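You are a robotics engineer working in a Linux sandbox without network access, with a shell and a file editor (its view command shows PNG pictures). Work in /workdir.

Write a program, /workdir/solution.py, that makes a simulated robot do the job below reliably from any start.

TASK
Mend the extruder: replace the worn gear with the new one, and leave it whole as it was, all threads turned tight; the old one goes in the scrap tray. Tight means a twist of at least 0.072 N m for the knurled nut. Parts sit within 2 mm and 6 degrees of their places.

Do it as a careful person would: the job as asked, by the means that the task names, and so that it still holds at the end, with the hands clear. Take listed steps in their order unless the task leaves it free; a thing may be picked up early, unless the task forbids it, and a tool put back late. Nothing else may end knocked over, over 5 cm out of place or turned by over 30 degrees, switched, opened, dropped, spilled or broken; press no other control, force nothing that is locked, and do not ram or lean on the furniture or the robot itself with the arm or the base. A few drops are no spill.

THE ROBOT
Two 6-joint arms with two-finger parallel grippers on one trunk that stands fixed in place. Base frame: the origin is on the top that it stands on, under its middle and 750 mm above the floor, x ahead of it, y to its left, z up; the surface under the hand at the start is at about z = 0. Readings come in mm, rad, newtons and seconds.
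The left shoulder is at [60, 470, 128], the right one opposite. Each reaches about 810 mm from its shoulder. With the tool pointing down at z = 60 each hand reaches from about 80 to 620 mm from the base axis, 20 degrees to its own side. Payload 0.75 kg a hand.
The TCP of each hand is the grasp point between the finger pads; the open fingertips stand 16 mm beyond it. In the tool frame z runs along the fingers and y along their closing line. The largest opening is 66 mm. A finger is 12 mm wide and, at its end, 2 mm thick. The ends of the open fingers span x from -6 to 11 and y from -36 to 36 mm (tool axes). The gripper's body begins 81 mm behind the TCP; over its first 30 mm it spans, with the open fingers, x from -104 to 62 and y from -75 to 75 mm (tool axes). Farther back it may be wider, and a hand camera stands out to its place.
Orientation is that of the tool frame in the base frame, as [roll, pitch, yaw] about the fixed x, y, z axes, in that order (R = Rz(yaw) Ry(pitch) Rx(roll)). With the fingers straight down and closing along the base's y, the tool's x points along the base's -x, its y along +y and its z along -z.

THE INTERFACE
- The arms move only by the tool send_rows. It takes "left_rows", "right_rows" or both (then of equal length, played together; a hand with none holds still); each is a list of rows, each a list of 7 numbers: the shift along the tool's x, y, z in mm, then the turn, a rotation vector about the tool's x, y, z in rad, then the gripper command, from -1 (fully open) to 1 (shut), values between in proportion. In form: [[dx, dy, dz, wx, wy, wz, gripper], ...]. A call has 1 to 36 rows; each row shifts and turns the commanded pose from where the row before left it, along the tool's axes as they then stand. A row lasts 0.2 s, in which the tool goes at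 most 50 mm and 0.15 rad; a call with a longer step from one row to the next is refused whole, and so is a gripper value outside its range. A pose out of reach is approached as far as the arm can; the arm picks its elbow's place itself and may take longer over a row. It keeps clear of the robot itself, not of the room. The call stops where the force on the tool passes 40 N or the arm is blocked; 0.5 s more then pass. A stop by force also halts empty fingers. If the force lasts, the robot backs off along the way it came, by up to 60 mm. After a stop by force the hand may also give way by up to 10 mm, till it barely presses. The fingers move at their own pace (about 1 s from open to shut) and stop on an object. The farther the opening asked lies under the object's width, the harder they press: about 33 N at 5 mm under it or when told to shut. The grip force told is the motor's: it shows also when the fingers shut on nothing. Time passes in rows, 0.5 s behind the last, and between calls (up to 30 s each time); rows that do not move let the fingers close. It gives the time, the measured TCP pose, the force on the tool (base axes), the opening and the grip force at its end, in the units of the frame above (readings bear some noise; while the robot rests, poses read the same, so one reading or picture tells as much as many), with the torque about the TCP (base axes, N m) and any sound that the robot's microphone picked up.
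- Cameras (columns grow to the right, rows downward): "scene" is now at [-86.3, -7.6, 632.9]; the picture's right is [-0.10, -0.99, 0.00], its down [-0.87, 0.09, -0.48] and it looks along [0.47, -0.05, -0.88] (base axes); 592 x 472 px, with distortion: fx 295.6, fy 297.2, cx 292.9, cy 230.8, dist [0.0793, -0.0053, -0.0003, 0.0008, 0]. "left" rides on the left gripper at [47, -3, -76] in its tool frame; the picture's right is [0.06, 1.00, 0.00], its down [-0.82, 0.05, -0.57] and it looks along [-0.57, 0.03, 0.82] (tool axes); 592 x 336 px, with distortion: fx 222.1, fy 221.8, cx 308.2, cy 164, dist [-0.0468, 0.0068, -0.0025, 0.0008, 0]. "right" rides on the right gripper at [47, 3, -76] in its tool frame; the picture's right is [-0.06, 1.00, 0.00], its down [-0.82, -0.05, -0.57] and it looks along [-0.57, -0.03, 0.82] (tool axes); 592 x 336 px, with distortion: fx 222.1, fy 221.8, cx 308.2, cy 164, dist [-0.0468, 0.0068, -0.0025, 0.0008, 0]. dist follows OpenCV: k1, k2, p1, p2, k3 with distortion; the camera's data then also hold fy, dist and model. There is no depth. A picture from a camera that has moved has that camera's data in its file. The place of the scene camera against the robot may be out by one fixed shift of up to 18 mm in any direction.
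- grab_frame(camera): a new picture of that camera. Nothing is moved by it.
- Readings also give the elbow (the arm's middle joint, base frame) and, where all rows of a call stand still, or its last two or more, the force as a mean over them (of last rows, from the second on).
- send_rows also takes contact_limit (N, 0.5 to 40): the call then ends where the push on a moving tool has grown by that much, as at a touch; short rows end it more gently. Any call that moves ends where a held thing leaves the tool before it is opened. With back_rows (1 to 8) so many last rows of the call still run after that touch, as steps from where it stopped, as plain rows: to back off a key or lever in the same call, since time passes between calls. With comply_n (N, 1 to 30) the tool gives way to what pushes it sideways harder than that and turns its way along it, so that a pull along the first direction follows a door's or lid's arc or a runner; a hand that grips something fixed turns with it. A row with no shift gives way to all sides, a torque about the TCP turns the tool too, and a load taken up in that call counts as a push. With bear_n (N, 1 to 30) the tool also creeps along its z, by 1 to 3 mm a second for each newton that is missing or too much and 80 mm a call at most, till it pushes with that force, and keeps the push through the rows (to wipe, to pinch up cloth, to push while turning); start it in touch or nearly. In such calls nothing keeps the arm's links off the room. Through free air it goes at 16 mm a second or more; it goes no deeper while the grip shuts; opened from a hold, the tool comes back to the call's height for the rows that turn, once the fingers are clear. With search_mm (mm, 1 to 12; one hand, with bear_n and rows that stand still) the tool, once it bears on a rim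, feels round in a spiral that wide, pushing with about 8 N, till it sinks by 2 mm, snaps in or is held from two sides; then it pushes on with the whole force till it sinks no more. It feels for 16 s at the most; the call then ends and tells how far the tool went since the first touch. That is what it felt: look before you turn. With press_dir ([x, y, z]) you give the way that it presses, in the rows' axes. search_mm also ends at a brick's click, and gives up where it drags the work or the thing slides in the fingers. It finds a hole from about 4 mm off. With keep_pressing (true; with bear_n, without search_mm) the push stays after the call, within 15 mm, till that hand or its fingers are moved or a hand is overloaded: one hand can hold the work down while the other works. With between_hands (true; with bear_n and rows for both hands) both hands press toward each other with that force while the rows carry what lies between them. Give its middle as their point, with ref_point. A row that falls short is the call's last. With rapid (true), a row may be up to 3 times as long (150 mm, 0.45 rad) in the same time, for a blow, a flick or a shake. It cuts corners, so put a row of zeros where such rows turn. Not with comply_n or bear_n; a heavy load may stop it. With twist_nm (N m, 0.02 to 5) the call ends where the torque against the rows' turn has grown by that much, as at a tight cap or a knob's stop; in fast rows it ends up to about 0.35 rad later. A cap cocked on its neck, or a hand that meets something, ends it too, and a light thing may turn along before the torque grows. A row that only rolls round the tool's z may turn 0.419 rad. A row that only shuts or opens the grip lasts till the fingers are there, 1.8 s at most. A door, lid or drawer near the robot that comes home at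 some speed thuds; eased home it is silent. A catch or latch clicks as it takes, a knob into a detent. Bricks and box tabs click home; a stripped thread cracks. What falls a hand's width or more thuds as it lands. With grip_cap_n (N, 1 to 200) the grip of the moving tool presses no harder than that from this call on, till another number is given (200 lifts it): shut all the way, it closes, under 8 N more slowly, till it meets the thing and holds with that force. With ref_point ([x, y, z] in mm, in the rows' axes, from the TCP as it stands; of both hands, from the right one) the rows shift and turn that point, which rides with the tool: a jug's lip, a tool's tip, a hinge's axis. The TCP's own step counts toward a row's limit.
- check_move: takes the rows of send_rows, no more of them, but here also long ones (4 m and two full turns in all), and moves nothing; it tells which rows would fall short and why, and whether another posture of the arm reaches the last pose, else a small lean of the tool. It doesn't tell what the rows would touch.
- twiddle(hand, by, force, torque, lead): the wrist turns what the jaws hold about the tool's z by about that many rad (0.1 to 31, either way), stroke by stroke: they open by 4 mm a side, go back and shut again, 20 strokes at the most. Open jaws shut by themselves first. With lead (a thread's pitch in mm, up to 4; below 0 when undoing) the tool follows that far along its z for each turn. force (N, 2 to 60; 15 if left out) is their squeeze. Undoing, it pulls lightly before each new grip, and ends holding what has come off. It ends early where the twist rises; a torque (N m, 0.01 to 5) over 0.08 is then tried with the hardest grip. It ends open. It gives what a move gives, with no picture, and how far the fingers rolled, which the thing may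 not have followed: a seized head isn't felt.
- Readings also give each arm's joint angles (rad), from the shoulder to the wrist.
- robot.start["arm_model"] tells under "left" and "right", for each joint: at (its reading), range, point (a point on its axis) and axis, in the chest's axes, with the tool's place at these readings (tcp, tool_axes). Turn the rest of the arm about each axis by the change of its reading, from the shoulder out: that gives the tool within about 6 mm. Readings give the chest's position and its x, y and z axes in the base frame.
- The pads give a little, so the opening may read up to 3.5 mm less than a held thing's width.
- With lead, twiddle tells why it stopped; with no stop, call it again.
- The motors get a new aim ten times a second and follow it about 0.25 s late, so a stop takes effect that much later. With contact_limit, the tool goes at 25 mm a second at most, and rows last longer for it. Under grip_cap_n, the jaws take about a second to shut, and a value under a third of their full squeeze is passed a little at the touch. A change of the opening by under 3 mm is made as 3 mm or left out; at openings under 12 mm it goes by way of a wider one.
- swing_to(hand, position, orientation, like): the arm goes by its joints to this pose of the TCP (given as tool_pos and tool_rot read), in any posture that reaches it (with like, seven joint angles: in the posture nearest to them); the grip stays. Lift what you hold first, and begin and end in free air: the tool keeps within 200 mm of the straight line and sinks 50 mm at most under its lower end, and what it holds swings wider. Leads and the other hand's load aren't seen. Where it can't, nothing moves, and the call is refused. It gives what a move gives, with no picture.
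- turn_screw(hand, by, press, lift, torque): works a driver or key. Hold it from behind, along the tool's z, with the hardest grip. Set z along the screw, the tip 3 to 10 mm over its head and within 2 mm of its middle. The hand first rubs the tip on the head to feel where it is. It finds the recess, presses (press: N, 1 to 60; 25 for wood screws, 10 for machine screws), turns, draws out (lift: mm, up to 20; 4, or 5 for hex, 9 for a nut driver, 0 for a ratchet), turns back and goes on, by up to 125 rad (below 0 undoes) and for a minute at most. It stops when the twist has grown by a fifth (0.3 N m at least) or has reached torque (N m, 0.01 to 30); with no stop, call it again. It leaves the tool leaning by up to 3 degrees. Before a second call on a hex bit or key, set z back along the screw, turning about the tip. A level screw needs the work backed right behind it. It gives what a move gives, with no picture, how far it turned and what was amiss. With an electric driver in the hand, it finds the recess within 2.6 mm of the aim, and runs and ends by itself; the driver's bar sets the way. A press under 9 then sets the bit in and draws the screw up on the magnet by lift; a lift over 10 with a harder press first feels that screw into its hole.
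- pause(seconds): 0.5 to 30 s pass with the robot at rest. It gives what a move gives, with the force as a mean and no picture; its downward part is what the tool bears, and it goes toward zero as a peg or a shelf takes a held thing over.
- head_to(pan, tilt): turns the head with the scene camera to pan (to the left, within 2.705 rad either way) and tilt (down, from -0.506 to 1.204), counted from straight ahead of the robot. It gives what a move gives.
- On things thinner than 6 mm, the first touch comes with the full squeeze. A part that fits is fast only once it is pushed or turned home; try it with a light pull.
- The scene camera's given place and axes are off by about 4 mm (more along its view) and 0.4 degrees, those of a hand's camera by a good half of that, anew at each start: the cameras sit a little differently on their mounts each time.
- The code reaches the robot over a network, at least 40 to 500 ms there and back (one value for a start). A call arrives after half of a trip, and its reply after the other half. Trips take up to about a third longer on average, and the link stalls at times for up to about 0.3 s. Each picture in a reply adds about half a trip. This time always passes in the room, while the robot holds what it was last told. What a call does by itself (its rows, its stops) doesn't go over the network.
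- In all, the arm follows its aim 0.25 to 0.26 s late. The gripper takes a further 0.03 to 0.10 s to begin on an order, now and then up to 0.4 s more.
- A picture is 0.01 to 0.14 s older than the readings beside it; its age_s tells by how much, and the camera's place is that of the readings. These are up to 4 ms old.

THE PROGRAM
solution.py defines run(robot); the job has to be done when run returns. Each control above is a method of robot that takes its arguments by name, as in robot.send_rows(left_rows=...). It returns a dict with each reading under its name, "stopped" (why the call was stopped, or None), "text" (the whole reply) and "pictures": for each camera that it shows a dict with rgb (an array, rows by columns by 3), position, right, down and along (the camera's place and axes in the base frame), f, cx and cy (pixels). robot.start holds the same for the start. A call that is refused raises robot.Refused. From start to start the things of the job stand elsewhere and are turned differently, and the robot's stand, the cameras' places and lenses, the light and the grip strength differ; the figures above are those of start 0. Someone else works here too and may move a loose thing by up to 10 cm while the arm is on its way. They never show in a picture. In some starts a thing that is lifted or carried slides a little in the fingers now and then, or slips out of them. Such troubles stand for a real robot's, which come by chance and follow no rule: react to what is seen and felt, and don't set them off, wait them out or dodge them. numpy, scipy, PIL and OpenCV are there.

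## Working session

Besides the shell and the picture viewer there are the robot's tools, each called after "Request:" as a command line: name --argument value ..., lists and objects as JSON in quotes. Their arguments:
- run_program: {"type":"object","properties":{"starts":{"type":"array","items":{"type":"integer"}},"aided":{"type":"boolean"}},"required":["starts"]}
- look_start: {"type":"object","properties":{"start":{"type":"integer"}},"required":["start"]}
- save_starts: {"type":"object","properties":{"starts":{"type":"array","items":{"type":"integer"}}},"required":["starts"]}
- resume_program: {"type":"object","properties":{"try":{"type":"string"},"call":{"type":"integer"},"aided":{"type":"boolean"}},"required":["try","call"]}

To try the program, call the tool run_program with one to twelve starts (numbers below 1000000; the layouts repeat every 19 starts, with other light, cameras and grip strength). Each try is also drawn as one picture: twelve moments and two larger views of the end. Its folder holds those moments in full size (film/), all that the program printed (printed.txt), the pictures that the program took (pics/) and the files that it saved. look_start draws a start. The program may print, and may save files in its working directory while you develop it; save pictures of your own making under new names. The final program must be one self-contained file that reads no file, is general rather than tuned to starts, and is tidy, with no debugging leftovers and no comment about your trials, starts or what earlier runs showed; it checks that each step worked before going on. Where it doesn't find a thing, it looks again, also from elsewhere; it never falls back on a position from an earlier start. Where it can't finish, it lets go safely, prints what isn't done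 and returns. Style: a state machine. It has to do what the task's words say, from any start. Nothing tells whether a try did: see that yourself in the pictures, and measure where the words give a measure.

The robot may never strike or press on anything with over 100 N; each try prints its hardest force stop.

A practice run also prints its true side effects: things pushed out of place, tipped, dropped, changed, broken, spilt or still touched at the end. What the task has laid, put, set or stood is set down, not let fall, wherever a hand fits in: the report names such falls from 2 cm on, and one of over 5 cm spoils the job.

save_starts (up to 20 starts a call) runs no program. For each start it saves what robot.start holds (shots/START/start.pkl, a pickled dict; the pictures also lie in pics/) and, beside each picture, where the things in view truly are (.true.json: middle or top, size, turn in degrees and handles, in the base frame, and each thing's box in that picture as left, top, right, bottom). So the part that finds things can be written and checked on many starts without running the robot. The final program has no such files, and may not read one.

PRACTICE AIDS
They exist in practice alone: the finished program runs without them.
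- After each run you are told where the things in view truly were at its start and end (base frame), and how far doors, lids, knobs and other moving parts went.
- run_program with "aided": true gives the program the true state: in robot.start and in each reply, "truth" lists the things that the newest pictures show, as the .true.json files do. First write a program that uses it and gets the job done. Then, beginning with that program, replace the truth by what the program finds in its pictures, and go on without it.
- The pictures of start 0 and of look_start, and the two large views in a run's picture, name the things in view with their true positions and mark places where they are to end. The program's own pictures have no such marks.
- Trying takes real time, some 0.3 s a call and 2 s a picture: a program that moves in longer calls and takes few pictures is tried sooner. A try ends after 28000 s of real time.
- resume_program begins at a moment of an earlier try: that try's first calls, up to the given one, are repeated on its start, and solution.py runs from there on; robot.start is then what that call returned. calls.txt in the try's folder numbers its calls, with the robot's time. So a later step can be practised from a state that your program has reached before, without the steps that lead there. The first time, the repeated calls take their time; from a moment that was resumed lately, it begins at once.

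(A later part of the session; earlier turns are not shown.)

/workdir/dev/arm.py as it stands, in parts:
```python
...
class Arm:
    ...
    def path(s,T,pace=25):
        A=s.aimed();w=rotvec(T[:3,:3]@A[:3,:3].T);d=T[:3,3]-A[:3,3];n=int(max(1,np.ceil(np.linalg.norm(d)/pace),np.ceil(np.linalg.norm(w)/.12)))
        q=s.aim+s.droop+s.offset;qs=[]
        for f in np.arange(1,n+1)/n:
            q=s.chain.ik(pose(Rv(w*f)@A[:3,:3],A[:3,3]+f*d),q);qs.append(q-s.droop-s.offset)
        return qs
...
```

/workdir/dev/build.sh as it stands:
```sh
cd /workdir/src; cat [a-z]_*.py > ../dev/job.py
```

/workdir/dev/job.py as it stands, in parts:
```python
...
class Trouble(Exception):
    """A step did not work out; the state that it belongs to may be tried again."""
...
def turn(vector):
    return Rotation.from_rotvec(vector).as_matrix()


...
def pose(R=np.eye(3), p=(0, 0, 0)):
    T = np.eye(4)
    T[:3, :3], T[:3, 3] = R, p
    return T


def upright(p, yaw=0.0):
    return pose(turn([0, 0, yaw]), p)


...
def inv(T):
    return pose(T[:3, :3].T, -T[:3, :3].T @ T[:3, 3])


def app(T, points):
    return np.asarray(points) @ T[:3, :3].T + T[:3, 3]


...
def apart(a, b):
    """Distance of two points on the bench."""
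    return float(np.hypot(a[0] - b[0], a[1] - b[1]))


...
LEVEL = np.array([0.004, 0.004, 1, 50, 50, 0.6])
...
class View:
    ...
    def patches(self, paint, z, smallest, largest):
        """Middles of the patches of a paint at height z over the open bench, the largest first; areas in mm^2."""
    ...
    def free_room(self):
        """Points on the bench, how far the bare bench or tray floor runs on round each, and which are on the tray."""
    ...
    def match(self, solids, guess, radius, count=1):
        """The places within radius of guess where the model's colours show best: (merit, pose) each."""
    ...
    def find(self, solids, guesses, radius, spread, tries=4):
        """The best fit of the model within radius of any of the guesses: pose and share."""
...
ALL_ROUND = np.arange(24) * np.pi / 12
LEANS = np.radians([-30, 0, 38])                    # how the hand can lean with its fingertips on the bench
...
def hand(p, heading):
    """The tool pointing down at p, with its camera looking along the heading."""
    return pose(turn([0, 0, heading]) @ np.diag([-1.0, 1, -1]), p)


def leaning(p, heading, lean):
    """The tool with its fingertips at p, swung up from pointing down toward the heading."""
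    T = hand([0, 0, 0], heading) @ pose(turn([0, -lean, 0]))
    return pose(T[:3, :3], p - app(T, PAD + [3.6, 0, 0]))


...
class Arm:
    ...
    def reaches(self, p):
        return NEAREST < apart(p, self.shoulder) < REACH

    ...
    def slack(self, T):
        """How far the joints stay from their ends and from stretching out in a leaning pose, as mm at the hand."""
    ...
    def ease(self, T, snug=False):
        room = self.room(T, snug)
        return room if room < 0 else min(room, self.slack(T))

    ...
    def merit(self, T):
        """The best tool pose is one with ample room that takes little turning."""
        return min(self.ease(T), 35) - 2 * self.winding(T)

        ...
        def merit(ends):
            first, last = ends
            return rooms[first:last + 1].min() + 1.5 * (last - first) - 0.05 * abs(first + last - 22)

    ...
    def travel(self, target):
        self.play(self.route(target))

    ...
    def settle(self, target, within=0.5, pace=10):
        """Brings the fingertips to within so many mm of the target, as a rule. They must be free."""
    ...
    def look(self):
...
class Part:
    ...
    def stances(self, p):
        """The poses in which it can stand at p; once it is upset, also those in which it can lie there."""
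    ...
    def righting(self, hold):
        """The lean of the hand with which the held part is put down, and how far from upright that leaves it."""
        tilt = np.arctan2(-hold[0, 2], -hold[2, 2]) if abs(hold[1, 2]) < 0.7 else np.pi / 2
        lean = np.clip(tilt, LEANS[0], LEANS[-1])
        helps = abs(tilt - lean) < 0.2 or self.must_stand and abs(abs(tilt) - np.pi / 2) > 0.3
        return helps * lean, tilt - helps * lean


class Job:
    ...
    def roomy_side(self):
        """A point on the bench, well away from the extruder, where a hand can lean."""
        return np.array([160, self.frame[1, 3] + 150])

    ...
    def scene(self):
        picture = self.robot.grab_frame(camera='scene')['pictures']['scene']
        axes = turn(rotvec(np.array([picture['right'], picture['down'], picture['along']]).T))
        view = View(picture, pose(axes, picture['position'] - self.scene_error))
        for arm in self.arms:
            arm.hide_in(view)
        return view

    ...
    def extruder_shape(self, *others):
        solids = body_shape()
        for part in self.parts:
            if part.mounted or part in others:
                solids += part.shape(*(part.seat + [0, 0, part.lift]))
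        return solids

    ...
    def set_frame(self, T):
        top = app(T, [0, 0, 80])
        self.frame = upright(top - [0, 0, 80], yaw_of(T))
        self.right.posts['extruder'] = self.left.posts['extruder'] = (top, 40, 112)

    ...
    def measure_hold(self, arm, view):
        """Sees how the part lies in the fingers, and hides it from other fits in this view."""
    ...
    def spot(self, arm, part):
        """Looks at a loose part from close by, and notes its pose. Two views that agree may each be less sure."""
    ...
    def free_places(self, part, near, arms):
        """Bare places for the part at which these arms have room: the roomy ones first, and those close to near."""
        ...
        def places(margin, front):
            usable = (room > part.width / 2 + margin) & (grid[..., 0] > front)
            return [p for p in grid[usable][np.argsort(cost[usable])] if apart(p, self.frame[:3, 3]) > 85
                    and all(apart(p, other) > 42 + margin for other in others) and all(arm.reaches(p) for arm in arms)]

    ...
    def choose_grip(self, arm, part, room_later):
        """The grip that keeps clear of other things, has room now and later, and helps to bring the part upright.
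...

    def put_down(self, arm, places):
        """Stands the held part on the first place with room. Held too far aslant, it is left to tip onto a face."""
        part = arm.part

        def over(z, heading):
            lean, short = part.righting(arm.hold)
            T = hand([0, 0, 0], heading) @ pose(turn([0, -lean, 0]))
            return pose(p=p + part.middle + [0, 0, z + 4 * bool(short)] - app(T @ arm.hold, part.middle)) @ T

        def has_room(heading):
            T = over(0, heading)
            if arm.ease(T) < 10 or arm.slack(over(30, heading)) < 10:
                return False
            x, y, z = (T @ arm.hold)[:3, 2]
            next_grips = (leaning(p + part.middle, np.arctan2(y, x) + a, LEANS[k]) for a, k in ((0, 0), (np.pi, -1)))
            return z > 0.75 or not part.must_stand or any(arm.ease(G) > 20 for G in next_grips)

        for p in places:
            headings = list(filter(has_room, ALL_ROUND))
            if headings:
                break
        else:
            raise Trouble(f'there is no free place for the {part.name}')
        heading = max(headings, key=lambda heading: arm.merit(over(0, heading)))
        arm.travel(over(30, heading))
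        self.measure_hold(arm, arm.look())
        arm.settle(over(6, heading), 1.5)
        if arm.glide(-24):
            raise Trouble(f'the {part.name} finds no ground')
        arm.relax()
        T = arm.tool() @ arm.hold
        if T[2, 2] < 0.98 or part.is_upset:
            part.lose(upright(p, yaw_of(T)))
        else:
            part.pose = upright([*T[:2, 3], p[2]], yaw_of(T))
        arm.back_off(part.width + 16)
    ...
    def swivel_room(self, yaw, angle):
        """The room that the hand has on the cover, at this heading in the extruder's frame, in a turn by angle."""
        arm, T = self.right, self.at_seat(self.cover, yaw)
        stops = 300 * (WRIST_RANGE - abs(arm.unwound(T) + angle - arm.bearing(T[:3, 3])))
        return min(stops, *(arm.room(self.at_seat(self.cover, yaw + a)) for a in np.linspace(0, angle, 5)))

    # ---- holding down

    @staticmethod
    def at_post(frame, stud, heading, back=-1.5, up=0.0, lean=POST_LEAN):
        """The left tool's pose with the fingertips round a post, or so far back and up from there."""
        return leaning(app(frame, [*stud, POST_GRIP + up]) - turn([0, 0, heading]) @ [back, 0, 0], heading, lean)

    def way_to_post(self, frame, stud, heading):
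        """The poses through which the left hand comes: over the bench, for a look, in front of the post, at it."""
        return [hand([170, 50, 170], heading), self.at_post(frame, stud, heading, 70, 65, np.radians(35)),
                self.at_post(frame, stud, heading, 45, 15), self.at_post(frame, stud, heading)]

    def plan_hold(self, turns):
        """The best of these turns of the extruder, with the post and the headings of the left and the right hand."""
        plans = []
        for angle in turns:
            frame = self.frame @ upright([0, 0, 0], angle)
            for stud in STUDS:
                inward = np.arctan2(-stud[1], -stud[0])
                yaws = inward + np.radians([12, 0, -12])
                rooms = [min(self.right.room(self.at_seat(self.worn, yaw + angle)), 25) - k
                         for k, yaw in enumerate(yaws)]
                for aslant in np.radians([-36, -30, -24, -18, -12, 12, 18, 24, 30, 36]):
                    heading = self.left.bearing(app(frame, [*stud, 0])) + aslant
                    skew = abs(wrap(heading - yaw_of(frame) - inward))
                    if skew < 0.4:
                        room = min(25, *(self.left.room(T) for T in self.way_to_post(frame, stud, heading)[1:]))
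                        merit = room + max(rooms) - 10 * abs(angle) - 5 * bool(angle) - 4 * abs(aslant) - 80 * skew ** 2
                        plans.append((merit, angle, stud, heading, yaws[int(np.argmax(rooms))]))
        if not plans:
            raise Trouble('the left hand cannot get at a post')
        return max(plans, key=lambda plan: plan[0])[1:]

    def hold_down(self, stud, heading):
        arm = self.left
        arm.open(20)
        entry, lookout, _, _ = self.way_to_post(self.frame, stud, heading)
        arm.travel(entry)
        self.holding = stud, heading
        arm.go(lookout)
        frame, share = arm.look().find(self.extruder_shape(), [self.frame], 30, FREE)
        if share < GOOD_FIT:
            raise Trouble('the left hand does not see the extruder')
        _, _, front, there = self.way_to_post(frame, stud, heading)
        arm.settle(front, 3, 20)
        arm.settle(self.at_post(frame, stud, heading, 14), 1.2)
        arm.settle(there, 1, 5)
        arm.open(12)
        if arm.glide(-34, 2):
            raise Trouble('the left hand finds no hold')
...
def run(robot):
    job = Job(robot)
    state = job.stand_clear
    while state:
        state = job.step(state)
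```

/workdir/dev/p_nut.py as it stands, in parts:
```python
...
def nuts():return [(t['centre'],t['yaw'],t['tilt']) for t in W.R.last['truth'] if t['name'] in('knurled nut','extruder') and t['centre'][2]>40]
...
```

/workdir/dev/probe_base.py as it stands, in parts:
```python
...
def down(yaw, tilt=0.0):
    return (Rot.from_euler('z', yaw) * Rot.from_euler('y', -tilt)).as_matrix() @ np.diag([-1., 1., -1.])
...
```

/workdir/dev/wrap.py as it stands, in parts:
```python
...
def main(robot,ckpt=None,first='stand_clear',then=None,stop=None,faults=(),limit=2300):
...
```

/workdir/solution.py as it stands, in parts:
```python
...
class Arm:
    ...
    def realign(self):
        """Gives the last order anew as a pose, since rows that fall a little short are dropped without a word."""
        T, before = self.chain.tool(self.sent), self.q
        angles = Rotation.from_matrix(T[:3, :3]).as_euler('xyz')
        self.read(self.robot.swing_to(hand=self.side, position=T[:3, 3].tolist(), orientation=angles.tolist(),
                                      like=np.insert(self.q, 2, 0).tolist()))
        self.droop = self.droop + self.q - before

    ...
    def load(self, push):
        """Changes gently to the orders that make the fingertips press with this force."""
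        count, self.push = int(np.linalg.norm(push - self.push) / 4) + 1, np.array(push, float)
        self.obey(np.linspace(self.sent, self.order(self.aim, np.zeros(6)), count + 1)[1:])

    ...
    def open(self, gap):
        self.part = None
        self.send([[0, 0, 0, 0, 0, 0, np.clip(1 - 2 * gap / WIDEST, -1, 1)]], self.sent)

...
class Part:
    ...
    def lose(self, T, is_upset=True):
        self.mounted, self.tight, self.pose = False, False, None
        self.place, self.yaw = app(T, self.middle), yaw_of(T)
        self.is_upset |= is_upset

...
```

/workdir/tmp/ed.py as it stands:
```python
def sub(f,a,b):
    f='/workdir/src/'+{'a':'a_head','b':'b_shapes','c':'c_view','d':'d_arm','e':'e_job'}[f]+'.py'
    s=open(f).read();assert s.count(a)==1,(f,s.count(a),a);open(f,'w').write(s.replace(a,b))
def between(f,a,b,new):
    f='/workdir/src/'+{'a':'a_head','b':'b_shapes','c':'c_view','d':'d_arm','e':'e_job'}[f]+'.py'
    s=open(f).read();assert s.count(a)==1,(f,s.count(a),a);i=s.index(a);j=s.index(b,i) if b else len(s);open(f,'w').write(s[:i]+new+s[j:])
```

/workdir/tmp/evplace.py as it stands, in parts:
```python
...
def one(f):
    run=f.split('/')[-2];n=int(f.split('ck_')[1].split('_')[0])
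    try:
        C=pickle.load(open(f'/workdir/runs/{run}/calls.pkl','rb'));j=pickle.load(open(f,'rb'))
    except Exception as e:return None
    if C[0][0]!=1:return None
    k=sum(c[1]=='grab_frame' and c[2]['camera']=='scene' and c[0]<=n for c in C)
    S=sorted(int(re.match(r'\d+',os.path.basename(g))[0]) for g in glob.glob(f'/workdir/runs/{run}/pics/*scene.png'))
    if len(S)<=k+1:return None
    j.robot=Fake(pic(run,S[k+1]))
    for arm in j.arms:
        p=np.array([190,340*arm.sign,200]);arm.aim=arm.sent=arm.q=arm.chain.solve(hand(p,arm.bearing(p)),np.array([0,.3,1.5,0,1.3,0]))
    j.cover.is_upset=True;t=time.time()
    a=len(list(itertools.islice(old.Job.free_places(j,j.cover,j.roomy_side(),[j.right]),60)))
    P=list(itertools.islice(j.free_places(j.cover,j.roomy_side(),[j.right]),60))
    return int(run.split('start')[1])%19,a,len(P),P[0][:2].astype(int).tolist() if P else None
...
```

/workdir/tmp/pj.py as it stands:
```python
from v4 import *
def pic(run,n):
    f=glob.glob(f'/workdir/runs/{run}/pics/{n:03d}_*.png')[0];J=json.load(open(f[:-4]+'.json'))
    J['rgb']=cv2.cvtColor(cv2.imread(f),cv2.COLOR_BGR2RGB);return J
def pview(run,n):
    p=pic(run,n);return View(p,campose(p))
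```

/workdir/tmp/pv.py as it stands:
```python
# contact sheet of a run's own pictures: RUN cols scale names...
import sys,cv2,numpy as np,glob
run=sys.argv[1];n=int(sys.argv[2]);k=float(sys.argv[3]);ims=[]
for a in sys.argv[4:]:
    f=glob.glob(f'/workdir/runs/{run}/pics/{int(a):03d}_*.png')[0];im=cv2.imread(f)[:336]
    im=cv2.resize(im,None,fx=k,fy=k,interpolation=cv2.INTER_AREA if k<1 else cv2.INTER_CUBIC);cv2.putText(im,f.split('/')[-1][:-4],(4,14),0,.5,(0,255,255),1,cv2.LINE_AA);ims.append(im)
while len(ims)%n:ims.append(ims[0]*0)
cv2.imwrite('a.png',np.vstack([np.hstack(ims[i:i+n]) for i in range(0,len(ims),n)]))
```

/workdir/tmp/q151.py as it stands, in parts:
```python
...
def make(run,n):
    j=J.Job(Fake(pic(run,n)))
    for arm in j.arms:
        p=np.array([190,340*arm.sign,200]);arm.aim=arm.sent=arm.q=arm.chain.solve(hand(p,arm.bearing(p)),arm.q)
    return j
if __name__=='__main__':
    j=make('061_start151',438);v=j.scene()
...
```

```bash
cd /workdir/tmp; cat > e1.py <<'EOF'
from ed import *
sub('e','''    def put_down(self, arm, places):
        """Stands the held part on the first place with room. Held too far aslant, it is left to tip onto a face."""
        part = arm.part

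        def over(z, heading):
            lean, short = part.righting(arm.hold)
            T = hand([0, 0, 0], heading) @ pose(turn([0, -lean, 0]))
            return pose(p=p + part.middle + [0, 0, z + 4 * bool(short)] - app(T @ arm.hold, part.middle)) @ T

        def has_room(heading):
            T = over(0, heading)
            if arm.ease(T) < 10 or arm.slack(over(30, heading)) < 10:
                return False
            x, y, z = (T @ arm.hold)[:3, 2]
            next_grips = (leaning(p + part.middle, np.arctan2(y, x) + a, LEANS[k]) for a, k in ((0, 0), (np.pi, -1)))
            return z > 0.75 or not part.must_stand or any(arm.ease(G) > 20 for G in next_grips)

        for p in places:
            headings = list(filter(has_room, ALL_ROUND))
            if headings:
                break
        else:
            raise Trouble(f'there is no free place for the {part.name}')
        heading = max(headings, key=lambda heading: arm.merit(over(0, heading)))
        arm.travel(over(30, heading))
        self.measure_hold(arm, arm.look())
        arm.settle(over(6, heading), 1.5)
''','''    @staticmethod
    def over(arm, p, heading, up=0.0):
        """The tool pose that holds the part so far over the place p, as nearly upright as the hand can lean."""
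        lean, short = arm.part.righting(arm.hold)
        T, middle = hand([0, 0, 0], heading) @ pose(turn([0, -lean, 0])), arm.part.middle
        return pose(p=p + middle + [0, 0, up + 4 * bool(short)] - app(T @ arm.hold, middle)) @ T

    def choose_place(self, arm, places):
        """The first place, and a heading, at which the hand has room to put its part down.

        A part that is left lying needs room for the grip that rights it too, or else the most that can be had.
        """
        part, cramped = arm.part, []

        def room_later(spot):
            x, y, z = (self.over(arm, *spot) @ arm.hold)[:3, 2]
            if z > 0.75 or not part.must_stand:
                return np.inf
            return max(arm.ease(leaning(spot[0] + part.middle, np.arctan2(y, x) + aside, lean))
                       for aside, lean in ((0, LEANS[0]), (np.pi, LEANS[-1])))

        for p in places:
            spots = [(p, heading) for heading in ALL_ROUND
                     if arm.ease(self.over(arm, p, heading)) >= 10 and arm.slack(self.over(arm, p, heading, 30)) >= 10]
            roomy = [spot for spot in spots if room_later(spot) > 20]
            if roomy:
                return max(roomy, key=lambda spot: arm.merit(self.over(arm, *spot)))
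            cramped += spots
        if not cramped:
            raise Trouble(f'there is no free place for the {part.name}')
        return max(cramped, key=room_later)

    def put_down(self, arm, places):
        """Stands the held part on one of the places. Held too far aslant, it is left to tip onto a face."""
        part = arm.part
        p, heading = self.choose_place(arm, places)
        arm.travel(self.over(arm, p, heading, 30))
        self.measure_hold(arm, arm.look())
        arm.settle(self.over(arm, p, heading, 6), 1.5)
''')
EOF
python3 e1.py; cd ..; sh dev/build.sh; cd tmp; python3 smoke.py
cat > chain.py <<'EOF'
# geometric simulation of righting an upset round part, on the last scene picture of each try
from q151 import *
import re,time
from multiprocessing import Pool
def one(run):
    S=sorted(int(re.match(r'\d+',os.path.basename(g))[0]) for g in glob.glob(f'/workdir/runs/{run}/pics/*scene.png'))
    j=make(run,S[-1]);v=j.scene()
    for n in j.nuts:n.mounted=False
    j.worn.mounted=False
    fits=[v.find(j.extruder_shape(),[upright(p,a) for a in np.arange(36)*np.pi/18],25,LEVEL) for p in v.patches('red',70,500,3500)]
    T,s=max(fits,key=lambda f:f[1],default=(None,0))
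    if s<.5:return run,'no frame'
    j.set_frame(T);nut=j.nuts[1];nut.is_upset=True;rng=np.random.default_rng(int(run.split('start')[1]))
    out=[]
    grid,room,tray=(a[::4,::4] for a in v.free_room())
    C=[p for p in grid[room>12] if 60<apart(p,T[:3,3])<160 and j.right.reaches(p)]
    for k in range(3):
        p=C[rng.integers(len(C))]*[1,1,0];S=nut.stances(p);nut.pose=S[1] if k<2 else S[2+rng.integers(12)];log=[]
        for step in range(7):
            arm=min(j.arms,key=lambda arm:apart(nut.pose[:3,3],arm.shoulder)-50*(arm is j.right))
            try:
                G,width,gap=j.choose_grip(arm,nut,lambda y:np.inf)
                arm.part,arm.hold,nut.pose=nut,inv(G)@nut.pose,None
                q,h=j.choose_place(arm,j.free_places(nut,j.roomy_side(),[arm]))
            except J.Trouble as e:log.append(str(e));break
            P=j.over(arm,q,h)@arm.hold;arm.part=None;z=P[2,2];log.append(f'{arm.side[0]}{np.degrees(np.arccos(np.clip(z,-1,1))):.0f}@{q[0]:.0f},{q[1]:.0f}')
            if z>.75:break
            if z<-.75:nut.pose=nut.stances(q)[1]
            else:
                R=turn([0,0,np.arctan2(P[1,2],P[0,2])+rng.normal(0,.15)])@turn([0,np.pi/2,0])
                nut.pose=pose(R,q+[*rng.normal(0,4,2),9]-R@nut.middle)
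        else:log.append('LOOP')
        out.append(' '.join(log))
    return int(run.split('start')[1])%19,T[:2,3].astype(int).tolist(),out
if __name__=='__main__':
    R={}
    for d in sorted(glob.glob('/workdir/runs/06[15]_*')):R[int(d.split('start')[1])%19]=d.split('/')[-1]
    for r in Pool(2).imap(one,[R[k] for k in sorted(R)]):print(r,flush=True)
EOF
time timeout 560 python3 chain.py
```

```text
undefined set()
attrs set()
unused {'__init__', 'run'}
long lines []
(0, [176, -222], ['r112@156,-50 r22@156,-42', 'r112@164,-50 r22@156,-42', 'r90@164,-50 r22@156,-42'])
(1, [219, -204], ['r112@76,-106 r22@148,-18', 'r112@76,-106 r22@148,-18', 'r90@76,-106 r22@148,-18'])
(2, [175, -199], ['r112@180,-42 r22@188,-50', 'r112@180,-42 r22@188,-50', 'r90@188,-50 r22@188,-50'])
(3, [260, -199], ['r112@116,-66 r22@156,-42', 'r112@116,-66 r22@156,-42', 'r90@156,-42 r22@156,-42'])
(4, [57, -227], ['r112@180,-58 r22@100,-106', 'r112@180,-58 r22@100,-106', 'r90@180,-58 r90@100,-106 r22@100,-106'])
(5, [207, -201], ['r112@52,-122 r22@132,30', 'r112@52,-122 r22@132,30', 'r22@132,30'])
(6, [85, -156], ['r112@196,-314 r22@132,30', 'r112@196,-314 r22@132,30', 'r22@132,30'])
(7, [141, -188], ['r112@180,-34 r22@116,70', 'r112@180,-50 r90@116,70 l22@116,70', 'r22@116,70'])
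(8, [202, -160], ['r112@156,-10 r22@140,-10', 'r112@116,-66 r22@140,-10', 'r90@140,-10 r90@140,-10 r90@140,-10 r90@140,-10 r22@140,-10'])
(9, [87, -131], ['r112@204,-282 r22@124,54', 'r112@92,-266 r22@124,54', 'r90@204,-282 r22@124,54'])
(10, [209, -227], ['r112@148,-66 r90@148,-66 r22@148,-66', 'r112@148,-66 r22@148,-66', 'r90@148,-66 r22@148,-66'])
(11, [148, -181], ['r112@44,-266 r22@124,54', 'r112@44,-266 r22@124,54', 'r22@124,54'])
(12, [214, -233], ['r112@108,-98 r22@108,-98', 'r112@108,-98 r22@108,-98', 'r22@108,-98'])
(13, [74, -214], ['r112@116,-66 r22@124,54', 'r112@116,-66 r22@124,54', 'r22@124,54'])
(14, [170, -193], ['r112@108,-74 r22@116,70', 'r112@116,-66 r22@116,70', 'the hand cannot get at the knurled nut'])
(15, [241, -182], ['r112@124,-74 r22@132,-26', 'r112@124,-74 r22@132,-26', 'r22@132,-26'])
(16, [194, -203], ['r112@148,-58 r22@132,-58', 'r112@148,-58 r22@132,-58', 'r90@132,-58 r22@132,-58'])
(17, [125, -239], ['r112@116,-66 r22@116,-66', 'r112@116,-66 r22@116,-66', 'r22@116,-66'])
(18, [127, -178], ['r112@180,-2 r90@116,78 l22@108,78', 'r112@180,-2 r22@116,78', 'r90@116,78 l22@108,78'])
real	1m4.656s
user	2m4.173s
sys	0m0.369s
```

```bash
cd /workdir/tmp; cat > chain2.py <<'EOF'
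from q151 import *
import re,time
from multiprocessing import Pool
def one(run):
    S=sorted(int(re.match(r'\d+',os.path.basename(g))[0]) for g in glob.glob(f'/workdir/runs/{run}/pics/*scene.png'))
    j=make(run,S[-1]);v=j.scene()
    for n in j.nuts:n.mounted=False
    j.worn.mounted=False
    fits=[v.find(j.extruder_shape(),[upright(p,a) for a in np.arange(36)*np.pi/18],25,LEVEL) for p in v.patches('red',70,500,3500)]
    T,s=max(fits,key=lambda f:f[1],default=(None,0))
    j.set_frame(T);nut=j.nuts[1];nut.is_upset=True;rng=np.random.default_rng(int(run.split('start')[1]))
    grid,room,tray=(a[::4,::4] for a in v.free_room())
    C=[p for p in grid[room>9] if 45<apart(p,T[:3,3])<200]
    bad=[]
    for k in range(40):
        p=C[rng.integers(len(C))]*[1,1,0];S=nut.stances(p);nut.pose=S[2+rng.integers(12)]
        arm=min(j.arms,key=lambda arm:apart(nut.pose[:3,3],arm.shoulder)-50*(arm is j.right))
        try:j.choose_grip(arm,nut,lambda y:np.inf)
        except J.Trouble as e:bad.append(p[:2].astype(int).tolist())
    return int(run.split('start')[1])%19,T[:2,3].astype(int).tolist(),bad
if __name__=='__main__':
    R={}
    for d in sorted(glob.glob('/workdir/runs/06[15]_*')):R[int(d.split('start')[1])%19]=d.split('/')[-1]
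    for r in Pool(2).imap(one,[R[k] for k in sorted(R)]):print(r,flush=True)
EOF
time timeout 560 python3 chain2.py
```

```text
(0, [176, -222], [])
(1, [219, -204], [[276, -338], [276, -290], [284, -306], [284, -338]])
(2, [175, -199], [[276, -130]])
(3, [260, -199], [[284, -282]])
(4, [57, -227], [])
(5, [207, -201], [])
(6, [85, -156], [[60, -2], [268, -194], [52, 38]])
(7, [141, -188], [])
(8, [202, -160], [])
(9, [87, -131], [[260, -130], [28, -74]])
(10, [209, -227], [[276, -138]])
(11, [148, -181], [[260, -306], [260, -202]])
(12, [214, -233], [[276, -82], [276, -178], [268, -322], [276, -138], [260, -146]])
(13, [74, -214], [[260, -274]])
(14, [170, -193], [[276, -114], [284, -218], [284, -282]])
(15, [241, -182], [[284, -258], [284, -250], [260, -290]])
(16, [194, -203], [[260, -330]])
(17, [125, -239], [[20, -82], [28, -66]])
(18, [127, -178], [[36, -66]])
real	0m25.934s
user	0m48.676s
sys	0m0.235s
```

```bash
cd /workdir; cat tmp/harness3.py; cat dev/wrap.py; sed -n '845,905p' runs/065_start163/calls.txt | awk '{printf "%s:%s ",$1,$4} END{print ""}'; head -3 runs/065_start163/calls.txt; ls shots | tr '\n' ' '
```

```text
import sys,os;sys.path.insert(0,'/workdir/dev')
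import wrap as W
def run(robot):
    W.main(robot, ckpt='063_start151/ck_352_take_off_gear.pkl', first='take_off_gear', stop='fit_nut')
"""Dev harness: logs what job.py does, checkpoints its state before each state, and can resume."""
import sys,pickle,os,time,traceback,builtins;sys.path.insert(0,'/workdir/dev')
import job
from job import *
np.set_printoptions(precision=2,suppress=True,linewidth=220)
class Counting:
    def __init__(s,robot,n=0):s._r=robot;s.n=n;s.t=robot.start['time'];s.start=robot.start;s.Refused=robot.Refused;s.truth=None;s.last=None
    def __getattr__(s,k):
        f=getattr(s._r,k)
        def g(**kw):
            s.n+=1;r=f(**kw);s.t=r.get('time',s.t)
            if r.get('truth'):s.truth=r['truth']
            if 'time' in r:s.last=r
            CALLS.append((s.n,k,kw,{a:b for a,b in r.items() if a!='pictures'}))
            if r.get('stopped'):say('STOPPED',r['stopped'])
            if r.get('heard'):say('HEARD',r['heard'])
            return r
        return g
LAST=[None];R=None;LOG=[];CALLS=[];OUT=open('say.txt','w',buffering=1)
def say(*a):builtins.print(f'[{R.n} {R.t:.0f}s]',*a,file=OUT)
def hook(cls,name,after):
    f=getattr(cls,name)
    def g(s,*a,**k):
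        n=R.n;r=f(s,*a,**k);after(s,a,k,r,R.n-n);return r
    g.__name__=name;setattr(cls,name,g)
def deg(T):return np.degrees(rotvec(T[:3,:3]))
def install():
    def onfit(v,a,k,r,n):
        if not hasattr(v,'id'):v.id=len(LOG);LOG.append(dict(picture=v.picture,camera=v.camera,balance=v.balance,hidden=v.hidden,n=R.n,fits=[],truth=R.truth,q=getattr(v,'q',None),gap=getattr(v,'gap',None)))
        LOG[v.id]['fits'].append((a[0],a[1],a[2],r[0],r[1]))
    hook(View,'fit',onfit)
    def onfind(v,a,k,r,n):
        if a[2] in (8,12):return
        if len(a[0])<5 and a[3] is not FREE:say(' like',np.round(v.likeness(a[0],r[0]),2))
        c=[0,0,max(s.z1 for s in a[0])-10];say(' find v%s'%getattr(v,'id','-'),round(r[1],2),'at',r[0][:3,3],round(np.degrees(yaw_of(r[0])),1),'moved',app(r[0],c)-app(a[1][0],c))
    hook(View,'find',onfind)
    hook(Arm,'settle',lambda s,a,k,r,n:say(' settle',n,app(s.tool(),[0,0,14])-app(a[0],[0,0,14]),np.degrees(rotvec(s.tool()[:3,:3]@a[0][:3,:3].T))))
    hook(Arm,'glide',lambda s,a,k,r,n:say(' glide',round(a[0],1),r,'lag',(s.tool()-s.aimed())[:3,3],'z',round(s.tool()[2,3],1),'Fz',[c[3][s.side+'_contact_force'][2] for c in CALLS[len(CALLS)-n:]]))
    if not os.environ.get('QUIET'):hook(Arm,'roll',lambda s,a,k,r,n:say(' roll',round(a[0],2),'lag',(s.tool()-s.aimed())[:3,3],'J6',round(1000*(s.sent-s.q)[5],1),'M',R.last[s.side+'_moment'][2],'F',s.force,'gap',s.gap,R.last[s.side+'_finger_force']))
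    hook(Arm,'bear',lambda s,a,k,r,n:say(' bear',a[0],n,'moved',(s.tool()-s.aimed())[:3,3],'F',s.force))
    hook(Arm,'load',lambda s,a,k,r,n:say('  load',a[0],'at',s.tool()[:3,3],'F',s.force))
    hook(Job,'plan_hold',lambda s,a,k,r,n:say(' plan',np.degrees(r[0]),r[1],np.degrees(r[2:])))
    job.print=say
    hook(Job,'lift_seen',lambda s,a,k,r,n:say(' lift',a[0].name,r,[(round(f[4],2),(inv(s.frame)@f[3])[:3,3]-a[0].seat) for f in [max((f for f in LOG[-1]['fits'] if f[2][5]==3),key=lambda f:f[4])]]))
    hook(Job,'recognise',lambda s,a,k,r,n:say(' recognise',['v%s'%getattr(v,'id','-') for v in a[0]],a[1].name,None if r is None else (app(r,a[1].middle),r[:3,2],[round(v.likeness(a[1].shape(),v.fit(a[1].shape(),r,STANDING)[0])[0],2) for v in a[0]])))
    hook(Job,'spot',lambda s,a,k,r,n:say(' spot v%d'%(len(LOG)-1),n,a[1].name,app(a[1].pose,a[1].middle),a[1].pose[:3,2],round(LAST[0].likeness(a[1].shape(),a[1].pose)[0],2)))
    hook(Arm,'look',lambda s,a,k,r,n:LAST.__setitem__(0,r))
    hook(Job,'glance',lambda s,a,k,r,n:say(' glance v%d'%(len(LOG)-1),r is not None,round(max(f[4] for f in LOG[-1]['fits'] if len(f[0])>8),2),s.frame[:3,3],round(np.degrees(yaw_of(s.frame)),1)))
    hook(Job,'likely_places',lambda s,a,k,r,n:say(' places',[np.int32(p[:2]).tolist() for p in r[:12]]))
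    hook(Arm,'shut',lambda s,a,k,r,n:say(' shut',s.gap))
    hook(Arm,'fit_offsets',lambda s,a,k,r,n:say(' offsets',np.degrees(s.offset),'eye',s.eye[:3,3],'T',r[:3,3],round(np.degrees(yaw_of(r)),1)))
    hook(Job,'measure_hold',lambda s,a,k,r,n:say(' hold v%d'%a[1].id,round(max(f[4] for f in LOG[a[1].id]['fits']),2),a[0].hold[:3,3],deg(hand([0,0,0],0)@a[0].hold)))
    hook(Job,'choose_grip',lambda s,a,k,r,n:say(' grip',r[0][:3,3],'z',r[0][:3,2],r[1:],'ease',round(a[0].ease(r[0])),'righting',np.round(a[1].righting(inv(r[0])@a[1].pose),2),tr(*[n for n in('knurled nut','extruder cover','worn gear','new gear') if a[1].name in n])))
    hook(Job,'put_down',lambda s,a,k,r,n:say(' put',a[0].tool()[:3,3],a[0].tool()[:3,2],tr('knurled nut','extruder cover','worn gear','new gear')))
def dump(j,name):
    r=j.robot;m=j.mishaps;j.mishaps=j.robot=j.right.robot=j.left.robot=None;pickle.dump(j,open(name,'wb'));j.robot=j.right.robot=j.left.robot=r;j.mishaps=m
def tr(*names):
    return [(t['name'],t['centre'],t['yaw'],t['tilt']) for t in R.truth or [] if 'centre' in t and t['name'] in (names or('extruder','knurled nut','extruder cover','worn gear','new gear'))]
def start(robot,ckpt=None):
    global R
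    R=Counting(robot,int(ckpt.split('ck_')[1].split('_')[0]) if ckpt else 0);install()
    if not ckpt:return Job(R)
    j=pickle.load(open('/workdir/runs/'+ckpt,'rb'));j.robot=j.right.robot=j.left.robot=R;j.right.push=j.right.push+np.zeros(3);j.left.push=j.left.push+np.zeros(3)
    fresh=Job(R);j.mishaps=fresh.mishaps;j.arms=j.right,j.left;j.right.other,j.left.other=j.left,j.right
    for p,f in zip(j.parts,fresh.parts):p.grip=f.grip
    for a,b in [(j,fresh),(j.right,fresh.right),(j.left,fresh.left),*zip(j.parts,fresh.parts)]:
        for k,v in vars(b).items():
            if not hasattr(a,k):setattr(a,k,v)
    return j
STATES=[]
def main(robot,ckpt=None,first='stand_clear',then=None,stop=None,faults=(),limit=2300):
    j=start(robot,ckpt);inject(j,faults)
    try:
        state=getattr(j,first) if first else None
        while state:
            dump(j,f'ck_{R.n}_{state.__name__}.pkl');say('STATE',state.__name__,tr())
            if state.__name__==stop or R.t>limit or j.troubles['search']>1:say('Not done: cut');break
            state=j.step(state) if hasattr(j,'step') else state()
        dump(j,f'ck_{R.n}_end.pkl')
        if then:then(j)
    except Exception:
        say(traceback.format_exc());dump(j,f'ck_{R.n}_crash.pkl')
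    finally:
        pickle.dump(LOG,open('log.pkl','wb'));pickle.dump(CALLS,open('calls.pkl','wb'))

# ---- fault injection: ('drop', part index, k-th travel with it, fraction, lean deg) / ('fool', state, visit, what, dx, dy, dyaw)
def inject(j,faults):
    count=Counter();travel=Arm.travel;step=Job.step
    def t(s,target):
        if s.part is None:return travel(s,target)
        k=j.parts.index(s.part);count[k]+=1
        for f in faults:
            if f[:3]==('drop',k,count[k]):
                aims=s.route(target);n=int(round(f[3]*len(aims)))
                if n:s.play(aims[:n])
                T=s.aimed()
                if f[4]:
                    s.go(hand(T[:3,3],s.bearing(T[:3,3])+1.5));T=s.aimed();s.go(T@pose(turn([0,-np.radians(f[4]),0])))
                p=s.part;s.open(p.width+14);say('INJECTED drop',p.name,s.tool()[:3,3]);s.go(T);s.read(R.pause(seconds=1));say('  lies',tr(*[n for n in('knurled nut','extruder cover','worn gear','new gear') if p.name in n]));s.part=p
                s.send([[0,0,0,0,0,0,1]],s.sent)
        return travel(s,target)
    def st(s,state):
        for f in faults:
            if f[:3]==('fool',state.__name__,s.visits[state.__name__]+1):
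                say('INJECTED',f);D=lambda T:shift(f[4],f[5])@T@upright([0,0,0],np.radians(f[6]))
                if f[3]=='frame':s.set_frame(D(s.frame))
                elif f[3]=='scrap':s.scrap=D(s.scrap)
                else:s.parts[f[3]].pose=D(s.parts[f[3]].pose)
        return step(s,state)
    Arm.travel=t;Job.step=st
def number():return int(os.getcwd().split('start')[-1].split('_')[0])
845:pause 846:grab_frame 847:send_rows 848:grab_frame 849:send_rows 850:send_rows 851:pause 852:grab_frame 853:send_rows 854:send_rows 855:pause 856:grab_frame 857:send_rows 858:send_rows 859:send_rows 860:send_rows 861:send_rows 862:send_rows 863:send_rows 864:send_rows 865:send_rows 866:send_rows 867:send_rows 868:send_rows 869:send_rows 870:send_rows 871:send_rows 872:send_rows 873:send_rows 874:swing_to 875:swing_to 876:send_rows 877:pause 878:grab_frame 879:send_rows 880:grab_frame 881:send_rows 882:send_rows 883:send_rows 884:send_rows 885:swing_to 886:swing_to 887:send_rows 888:pause 889:grab_frame 890:send_rows 891:grab_frame 892:send_rows 893:send_rows 894:send_rows 895:send_rows 896:swing_to 897:swing_to 898:send_rows 899:pause 900:grab_frame 901:send_rows 902:grab_frame 903:send_rows 904:send_rows 905:send_rows 
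1 1.6 s send_rows
2 4.1 s send_rows
3 5.4 s send_rows
0 1 10 11 12 13 14 15 16 17 18 2 3 4 5 6 7 8 9 
```

```bash
cd /workdir; cp dev/job.py solution.py; cp dev/job.py tmp/solution_066.py
```

```text
(no output)
```

Request:
run_program --starts '[163]'

```text
start 163: the program ran to its end; ended at 1418 s after 933 calls; force stops 0; side effects: none; picture: runs/066_start163/film.png
truly, at the start (base frame, mm): extruder middle [149.0, -182.0, 46.0], turned -64.0 degrees; extruder cover middle [149.0, -182.0, 77.0], turned -64.0 degrees; new gear middle [221.0, 47.0, 13.0], turned -88.0 degrees; knurled nut middle [128.0, -175.0, 89.0], turned -64.0 degrees; knurled nut middle [170.0, -189.0, 89.0], turned -64.0 degrees; scrap top [187.0, 200.0, 4.0], turned -100.0 degrees; insert press knob middle [416.0, 30.0, 230.0], slid to -0.0 (shut 0.0, open 75.0); leaflet middle [376.0, -215.0, 169.0], turned -90.0 degrees; spares tray middle [222.0, -8.0, 5.0], turned -88.0 degrees; soldering iron middle [325.0, -440.0, 39.0], turned -90.0 degrees; soldering iron cord middle [306.0, -378.0, 6.0]; bench power supply output button middle [405.0, 198.0, 85.0], slid to -0.0 (shut 0.0, open 3.0); iron rest middle [300.0, -440.0, 24.0], turned -90.0 degrees; test fan middle [319.0, 240.0, 42.0], turned to 0.0 degrees (shut 0.0, open 360.0); scrap tray middle [187.0, 200.0, 10.0], turned -100.0 degrees; tip cleaner middle [440.0, -550.0, 20.0], turned -90.0 degrees
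truly, at the end (base frame, mm): extruder middle [152.0, -173.0, 46.0], turned -63.0 degrees; extruder cover middle [152.0, -173.0, 77.0], turned -153.0 degrees; knurled nut middle [131.0, -166.0, 89.0], turned 124.0 degrees; knurled nut middle [173.0, -180.0, 89.0], turned -41.0 degrees; worn gear middle [185.0, 201.0, 13.0], turned -149.0 degrees; scrap top [187.0, 200.0, 4.0], turned -100.0 degrees; battery cell middle [220.0, 325.0, 9.0], turned 0.0 degrees; battery cell middle [210.0, 290.0, 9.0], turned 0.0 degrees; pasted board middle [225.0, 400.0, 6.0], turned -86.0 degrees; soldering iron middle [325.0, -440.0, 39.0], turned -90.0 degrees; leaflet middle [376.0, -215.0, 169.0], turned -90.0 degrees; soldering iron cord middle [306.0, -378.0, 6.0]; test fan middle [319.0, 240.0, 42.0], turned to 0.0 degrees (shut 0.0, open 360.0); iron rest middle [300.0, -440.0, 24.0], turned -90.0 degrees; scrap tray middle [187.0, 200.0, 10.0], turned -100.0 degrees; cell charger test button middle [330.0, 440.0, 25.0], slid to -0.0 (shut 0.0, open 3.0)
truly, parts that move: insert press knob slides from 0 (shut) to 75 (open) mm: -0 at the start, -0 to -0 on the way, -0 at the end; bench power supply output button slides from 0 (shut) to 3 (open) mm: -0 at the start, -0 to -0 on the way, -0 at the end; test fan turns from 0 (shut) to 360 (open) degrees: 0 at the start, 0 to 0 on the way, 0 at the end; bench power supply volts dial turns from 0 (shut) to 180 (open) degrees: 0 at the start, 0 to 0 on the way, 0 at the end; cell charger test button slides from 0 (shut) to 3 (open) mm: -0 at the start, -0 to -0 on the way, -0 at the end; bench power supply power switch turns from -7 (shut) to 7 (open) degrees: -7 at the start, -7 to -7 on the way, -7 at the end; heat insert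 press power switch turns from -7 (shut) to 7 (open) degrees: -7 at the start, -7 to -7 on the way, -7 at the end
Trouble in take_off_cover: the cover has slipped out
```

```bash
cd /workdir; cmp solution.py tmp/solution_066.py && echo same; ls runs/066_start163/pics | grep png | sed 's/_\(.\).*//;' | tr '\n' ' ' ; echo; ls runs/066_start163/pics | grep png | tr '\n' ' ' | sed 's/\.png//g'; echo; grep -n "def cover_shape" -A12 src/b_shapes.py
```

```text
same
000 000 000 006 007 010 014 018 021 025 029 032 036 039 042 046 050 053 057 061 064 068 073 076 082 085 090 103 116 129 142 156 168 187 201 215 219 232 242 252 265 279 290 308 322 337 341 375 380 383 386 390 393 396 399 402 407 410 412 417 442 474 491 494 507 510 527 530 547 551 586 610 628 632 644 681 694 697 700 710 733 743 754 765 776 786 798 812 831 846 850 859 879 894 904 916 929 940 950 963 982 985 989 993 
000_left 000_right 000_scene 006_scene 007_scene 010_right 014_right 018_right 021_right 025_right 029_right 032_right 036_right 039_scene 042_left 046_left 050_left 053_left 057_left 061_left 064_left 068_left 073_scene 076_right 082_left 085_scene 090_right 103_right 116_right 129_right 142_right 156_right 168_right 187_right 201_right 215_scene 219_right 232_right 242_right 252_right 265_right 279_right 290_right 308_right 322_right 337_scene 341_right 375_right 380_right 383_right 386_right 390_scene 393_right 396_right 399_right 402_right 407_right 410_right 412_scene 417_left 442_right 474_right 491_left 494_left 507_left 510_left 527_right 530_right 547_right 551_right 586_right 610_right 628_right 632_right 644_right 681_right 694_right 697_right 700_right 710_right 733_right 743_right 754_right 765_right 776_right 786_right 798_right 812_right 831_right 846_right 850_right 859_right 879_right 894_right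 904_right 916_right 929_right 940_right 950_right 963_right 982_right 985_right 989_left 993_left 
95:def cover_shape(x=0.0, y=0.0, z=0.0):
96-    plate = Solid('red', z + 0.3, z + 8.8, np.array(square(20.9, 2)) + [x, y])
97-    return [plate] + [spot_on('hole', z + 8.8, x + u, y + v, 2.7, 0.3) for u, v in ((0, 0), *STUDS)]
98-
99-
100-def body_shape():
101-    """The extruder without the parts that come off."""
102-    solids = [Solid('steel', 0, FOOT_TOP, box(-45, 45, -35, 35), wall='shade', weight=0.5),
103-              Solid('steel', FOOT_TOP, 18, square(26, 1.5), weight=0),
104-              Solid('steel', 18, 50.5, square(21, 4), weight=0),
105-              Solid('red', 50.5, PLATE_TOP, square(20.9, 1.8)),
106-              Solid('red', 55.8, 61.5, box(-43.2, -5.8, 22, 28.1), weight=0.5),
107-              Solid('bright', 56, 61, disc=(-3, 17, 6.45), weight=0.5),
```

```bash
cd /workdir/tmp; python3 pv.py 066_start163 3 0.75 341 375 380 386 393 399 402 407 410 628 632 644
```

```text
(no output)
```

View /workdir/tmp/a.png

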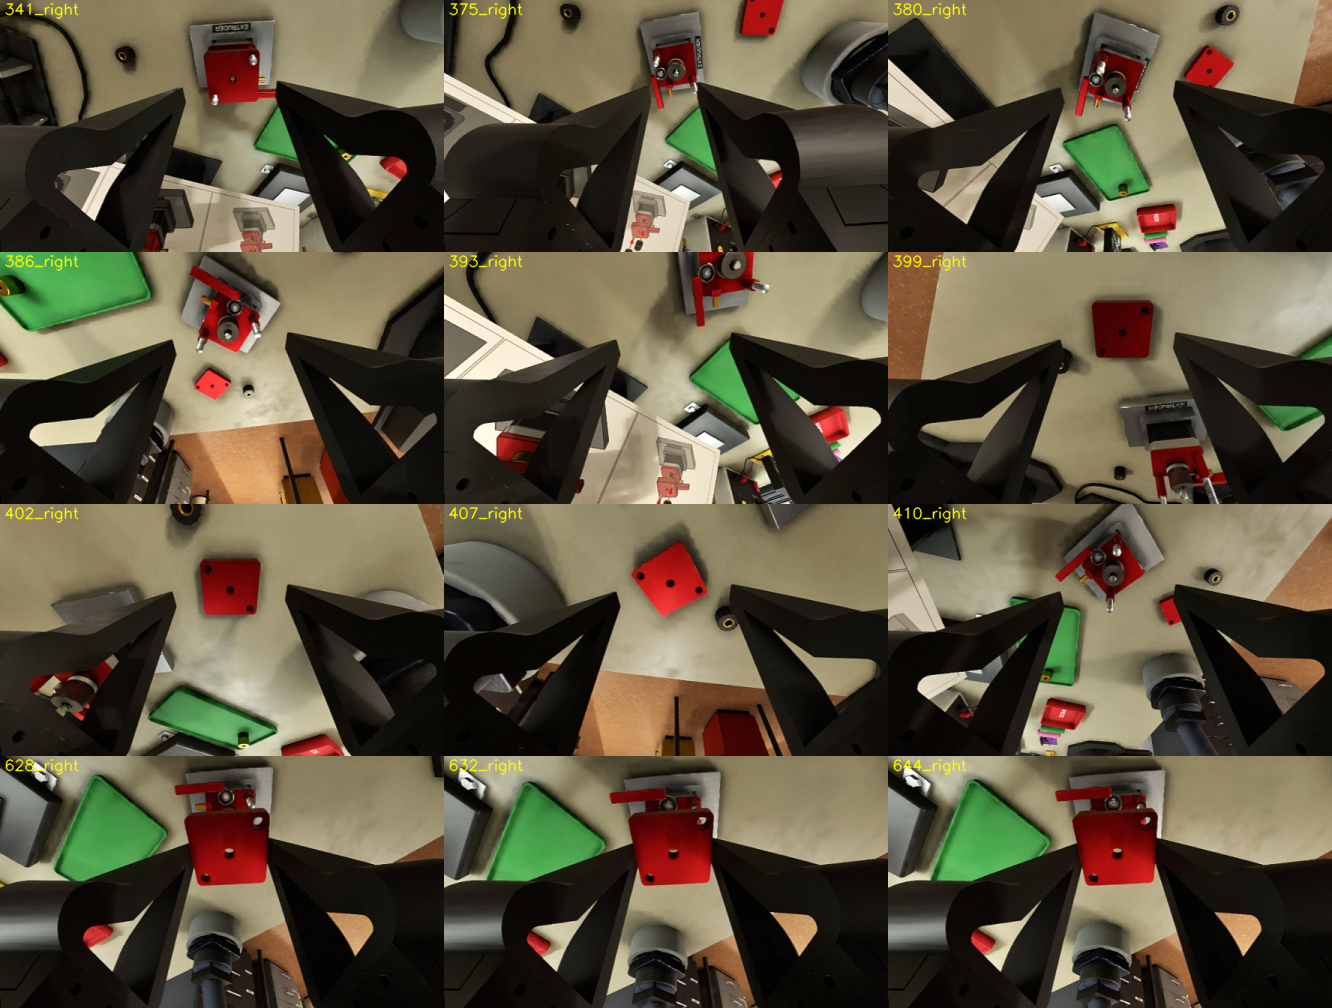

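Request:
save_starts --starts '[163]'

```text
shots/163: start.pkl, pics/000_scene.true.json, pics/000_right.true.json, pics/000_left.true.json
```

```bash
cd /workdir; cat > tmp/harness4.py <<'EOF'
import sys,pickle;sys.path.insert(0,'/workdir/dev')
import wrap as W
def run(robot):
    S=pickle.load(open('/workdir/shots/163/start.pkl','rb'))
    for k in ('arm_model','chest position'):robot.start.setdefault(k,S[k])
    old=W.start
    def start(robot,ckpt=None):
        j=old(robot)
        for a in j.arms:a.realign()
        j.worn.mounted=False;j.worn.pose=W.upright([185,201,4],0)
        j.new.mounted=j.new.tight=True
        j.nuts[0].tight=True
        j.nuts[1].lose(W.upright([50,-260,0],0))
        return j
    W.start=start
    W.main(robot,first='locate',limit=3000)
EOF
cp tmp/harness4.py solution.py
```

```text
(no output)
```

Request:
resume_program --try "065_start163" --call 847 --aided true

```text
start 163: the program ran to its end; ended at 1940 s after 358 calls; force stops 0; side effects: none; picture: runs/068_start163/film.png
truly, at the start (base frame, mm): extruder middle [149.0, -182.0, 46.0], turned -64.0 degrees; extruder cover middle [149.0, -182.0, 77.0], turned -64.0 degrees; new gear middle [221.0, 47.0, 13.0], turned -88.0 degrees; knurled nut middle [128.0, -175.0, 89.0], turned -64.0 degrees; knurled nut middle [170.0, -189.0, 89.0], turned -64.0 degrees; scrap top [187.0, 200.0, 4.0], turned -100.0 degrees; insert press knob middle [416.0, 30.0, 230.0], slid to -0.0 (shut 0.0, open 75.0); leaflet middle [376.0, -215.0, 169.0], turned -90.0 degrees; spares tray middle [222.0, -8.0, 5.0], turned -88.0 degrees; soldering iron middle [325.0, -440.0, 39.0], turned -90.0 degrees; soldering iron cord middle [306.0, -378.0, 6.0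]; bench power supply output button middle [405.0, 198.0, 85.0], slid to -0.0 (shut 0.0, open 3.0); iron rest middle [300.0, -440.0, 24.0], turned -90.0 degrees; test fan middle [319.0, 240.0, 42.0], turned to 0.0 degrees (shut 0.0, open 360.0); scrap tray middle [187.0, 200.0, 10.0], turned -100.0 degrees; tip cleaner middle [440.0, -550.0, 20.0], turned -90.0 degrees
truly, at the end (base frame, mm): extruder middle [150.0, -182.0, 46.0], turned -62.0 degrees; extruder cover middle [150.0, -182.0, 77.0], turned -62.0 degrees; knurled nut middle [129.0, -175.0, 89.0], turned 121.0 degrees; knurled nut middle [171.0, -188.0, 89.0], turned -142.0 degrees; worn gear middle [187.0, 200.0, 13.0], turned -144.0 degrees; scrap top [187.0, 200.0, 4.0], turned -100.0 degrees; battery cell middle [220.0, 325.0, 9.0], turned 0.0 degrees; battery cell middle [210.0, 290.0, 9.0], turned 0.0 degrees; pasted board middle [225.0, 400.0, 6.0], turned -86.0 degrees; soldering iron middle [325.0, -440.0, 39.0], turned -90.0 degrees; leaflet middle [376.0, -215.0, 169.0], turned -90.0 degrees; soldering iron cord middle [306.0, -378.0, 6.0]; test fan middle [319.0, 240.0, 42.0], turned to 0.0 degrees (shut 0.0, open 360.0); iron rest middle [300.0, -440.0, 24.0], turned -90.0 degrees; scrap tray middle [187.0, 200.0, 10.0], turned -100.0 degrees; cell charger test button middle [330.0, 440.0, 25.0], slid to -0.0 (shut 0.0, open 3.0)
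truly, parts that move: insert press knob slides from 0 (shut) to 75 (open) mm: -0 at the start, -0 to -0 on the way, -0 at the end; bench power supply output button slides from 0 (shut) to 3 (open) mm: -0 at the start, -0 to -0 on the way, -0 at the end; test fan turns from 0 (shut) to 360 (open) degrees: 0 at the start, 0 to 0 on the way, 0 at the end; bench power supply volts dial turns from 0 (shut) to 180 (open) degrees: 0 at the start, 0 to 0 on the way, 0 at the end; bench power supply power switch turns from -7 (shut) to 7 (open) degrees: -7 at the start, -7 to -7 on the way, -7 at the end; cell charger test button slides from 0 (shut) to 3 (open) mm: -0 at the start, -0 to -0 on the way, -0 at the end
```

```bash
cd /workdir; cp tmp/solution_066.py solution.py; d=$(ls -d runs/067*); echo $d; grep -E "STATE|Trouble|grip|put |recognise|Not done|Error|lift" $d/say.txt | cut -c1-260
```

```text
ls: cannot access 'runs/067*': No such file or directory
grep: /say.txt: No such file or directory
```

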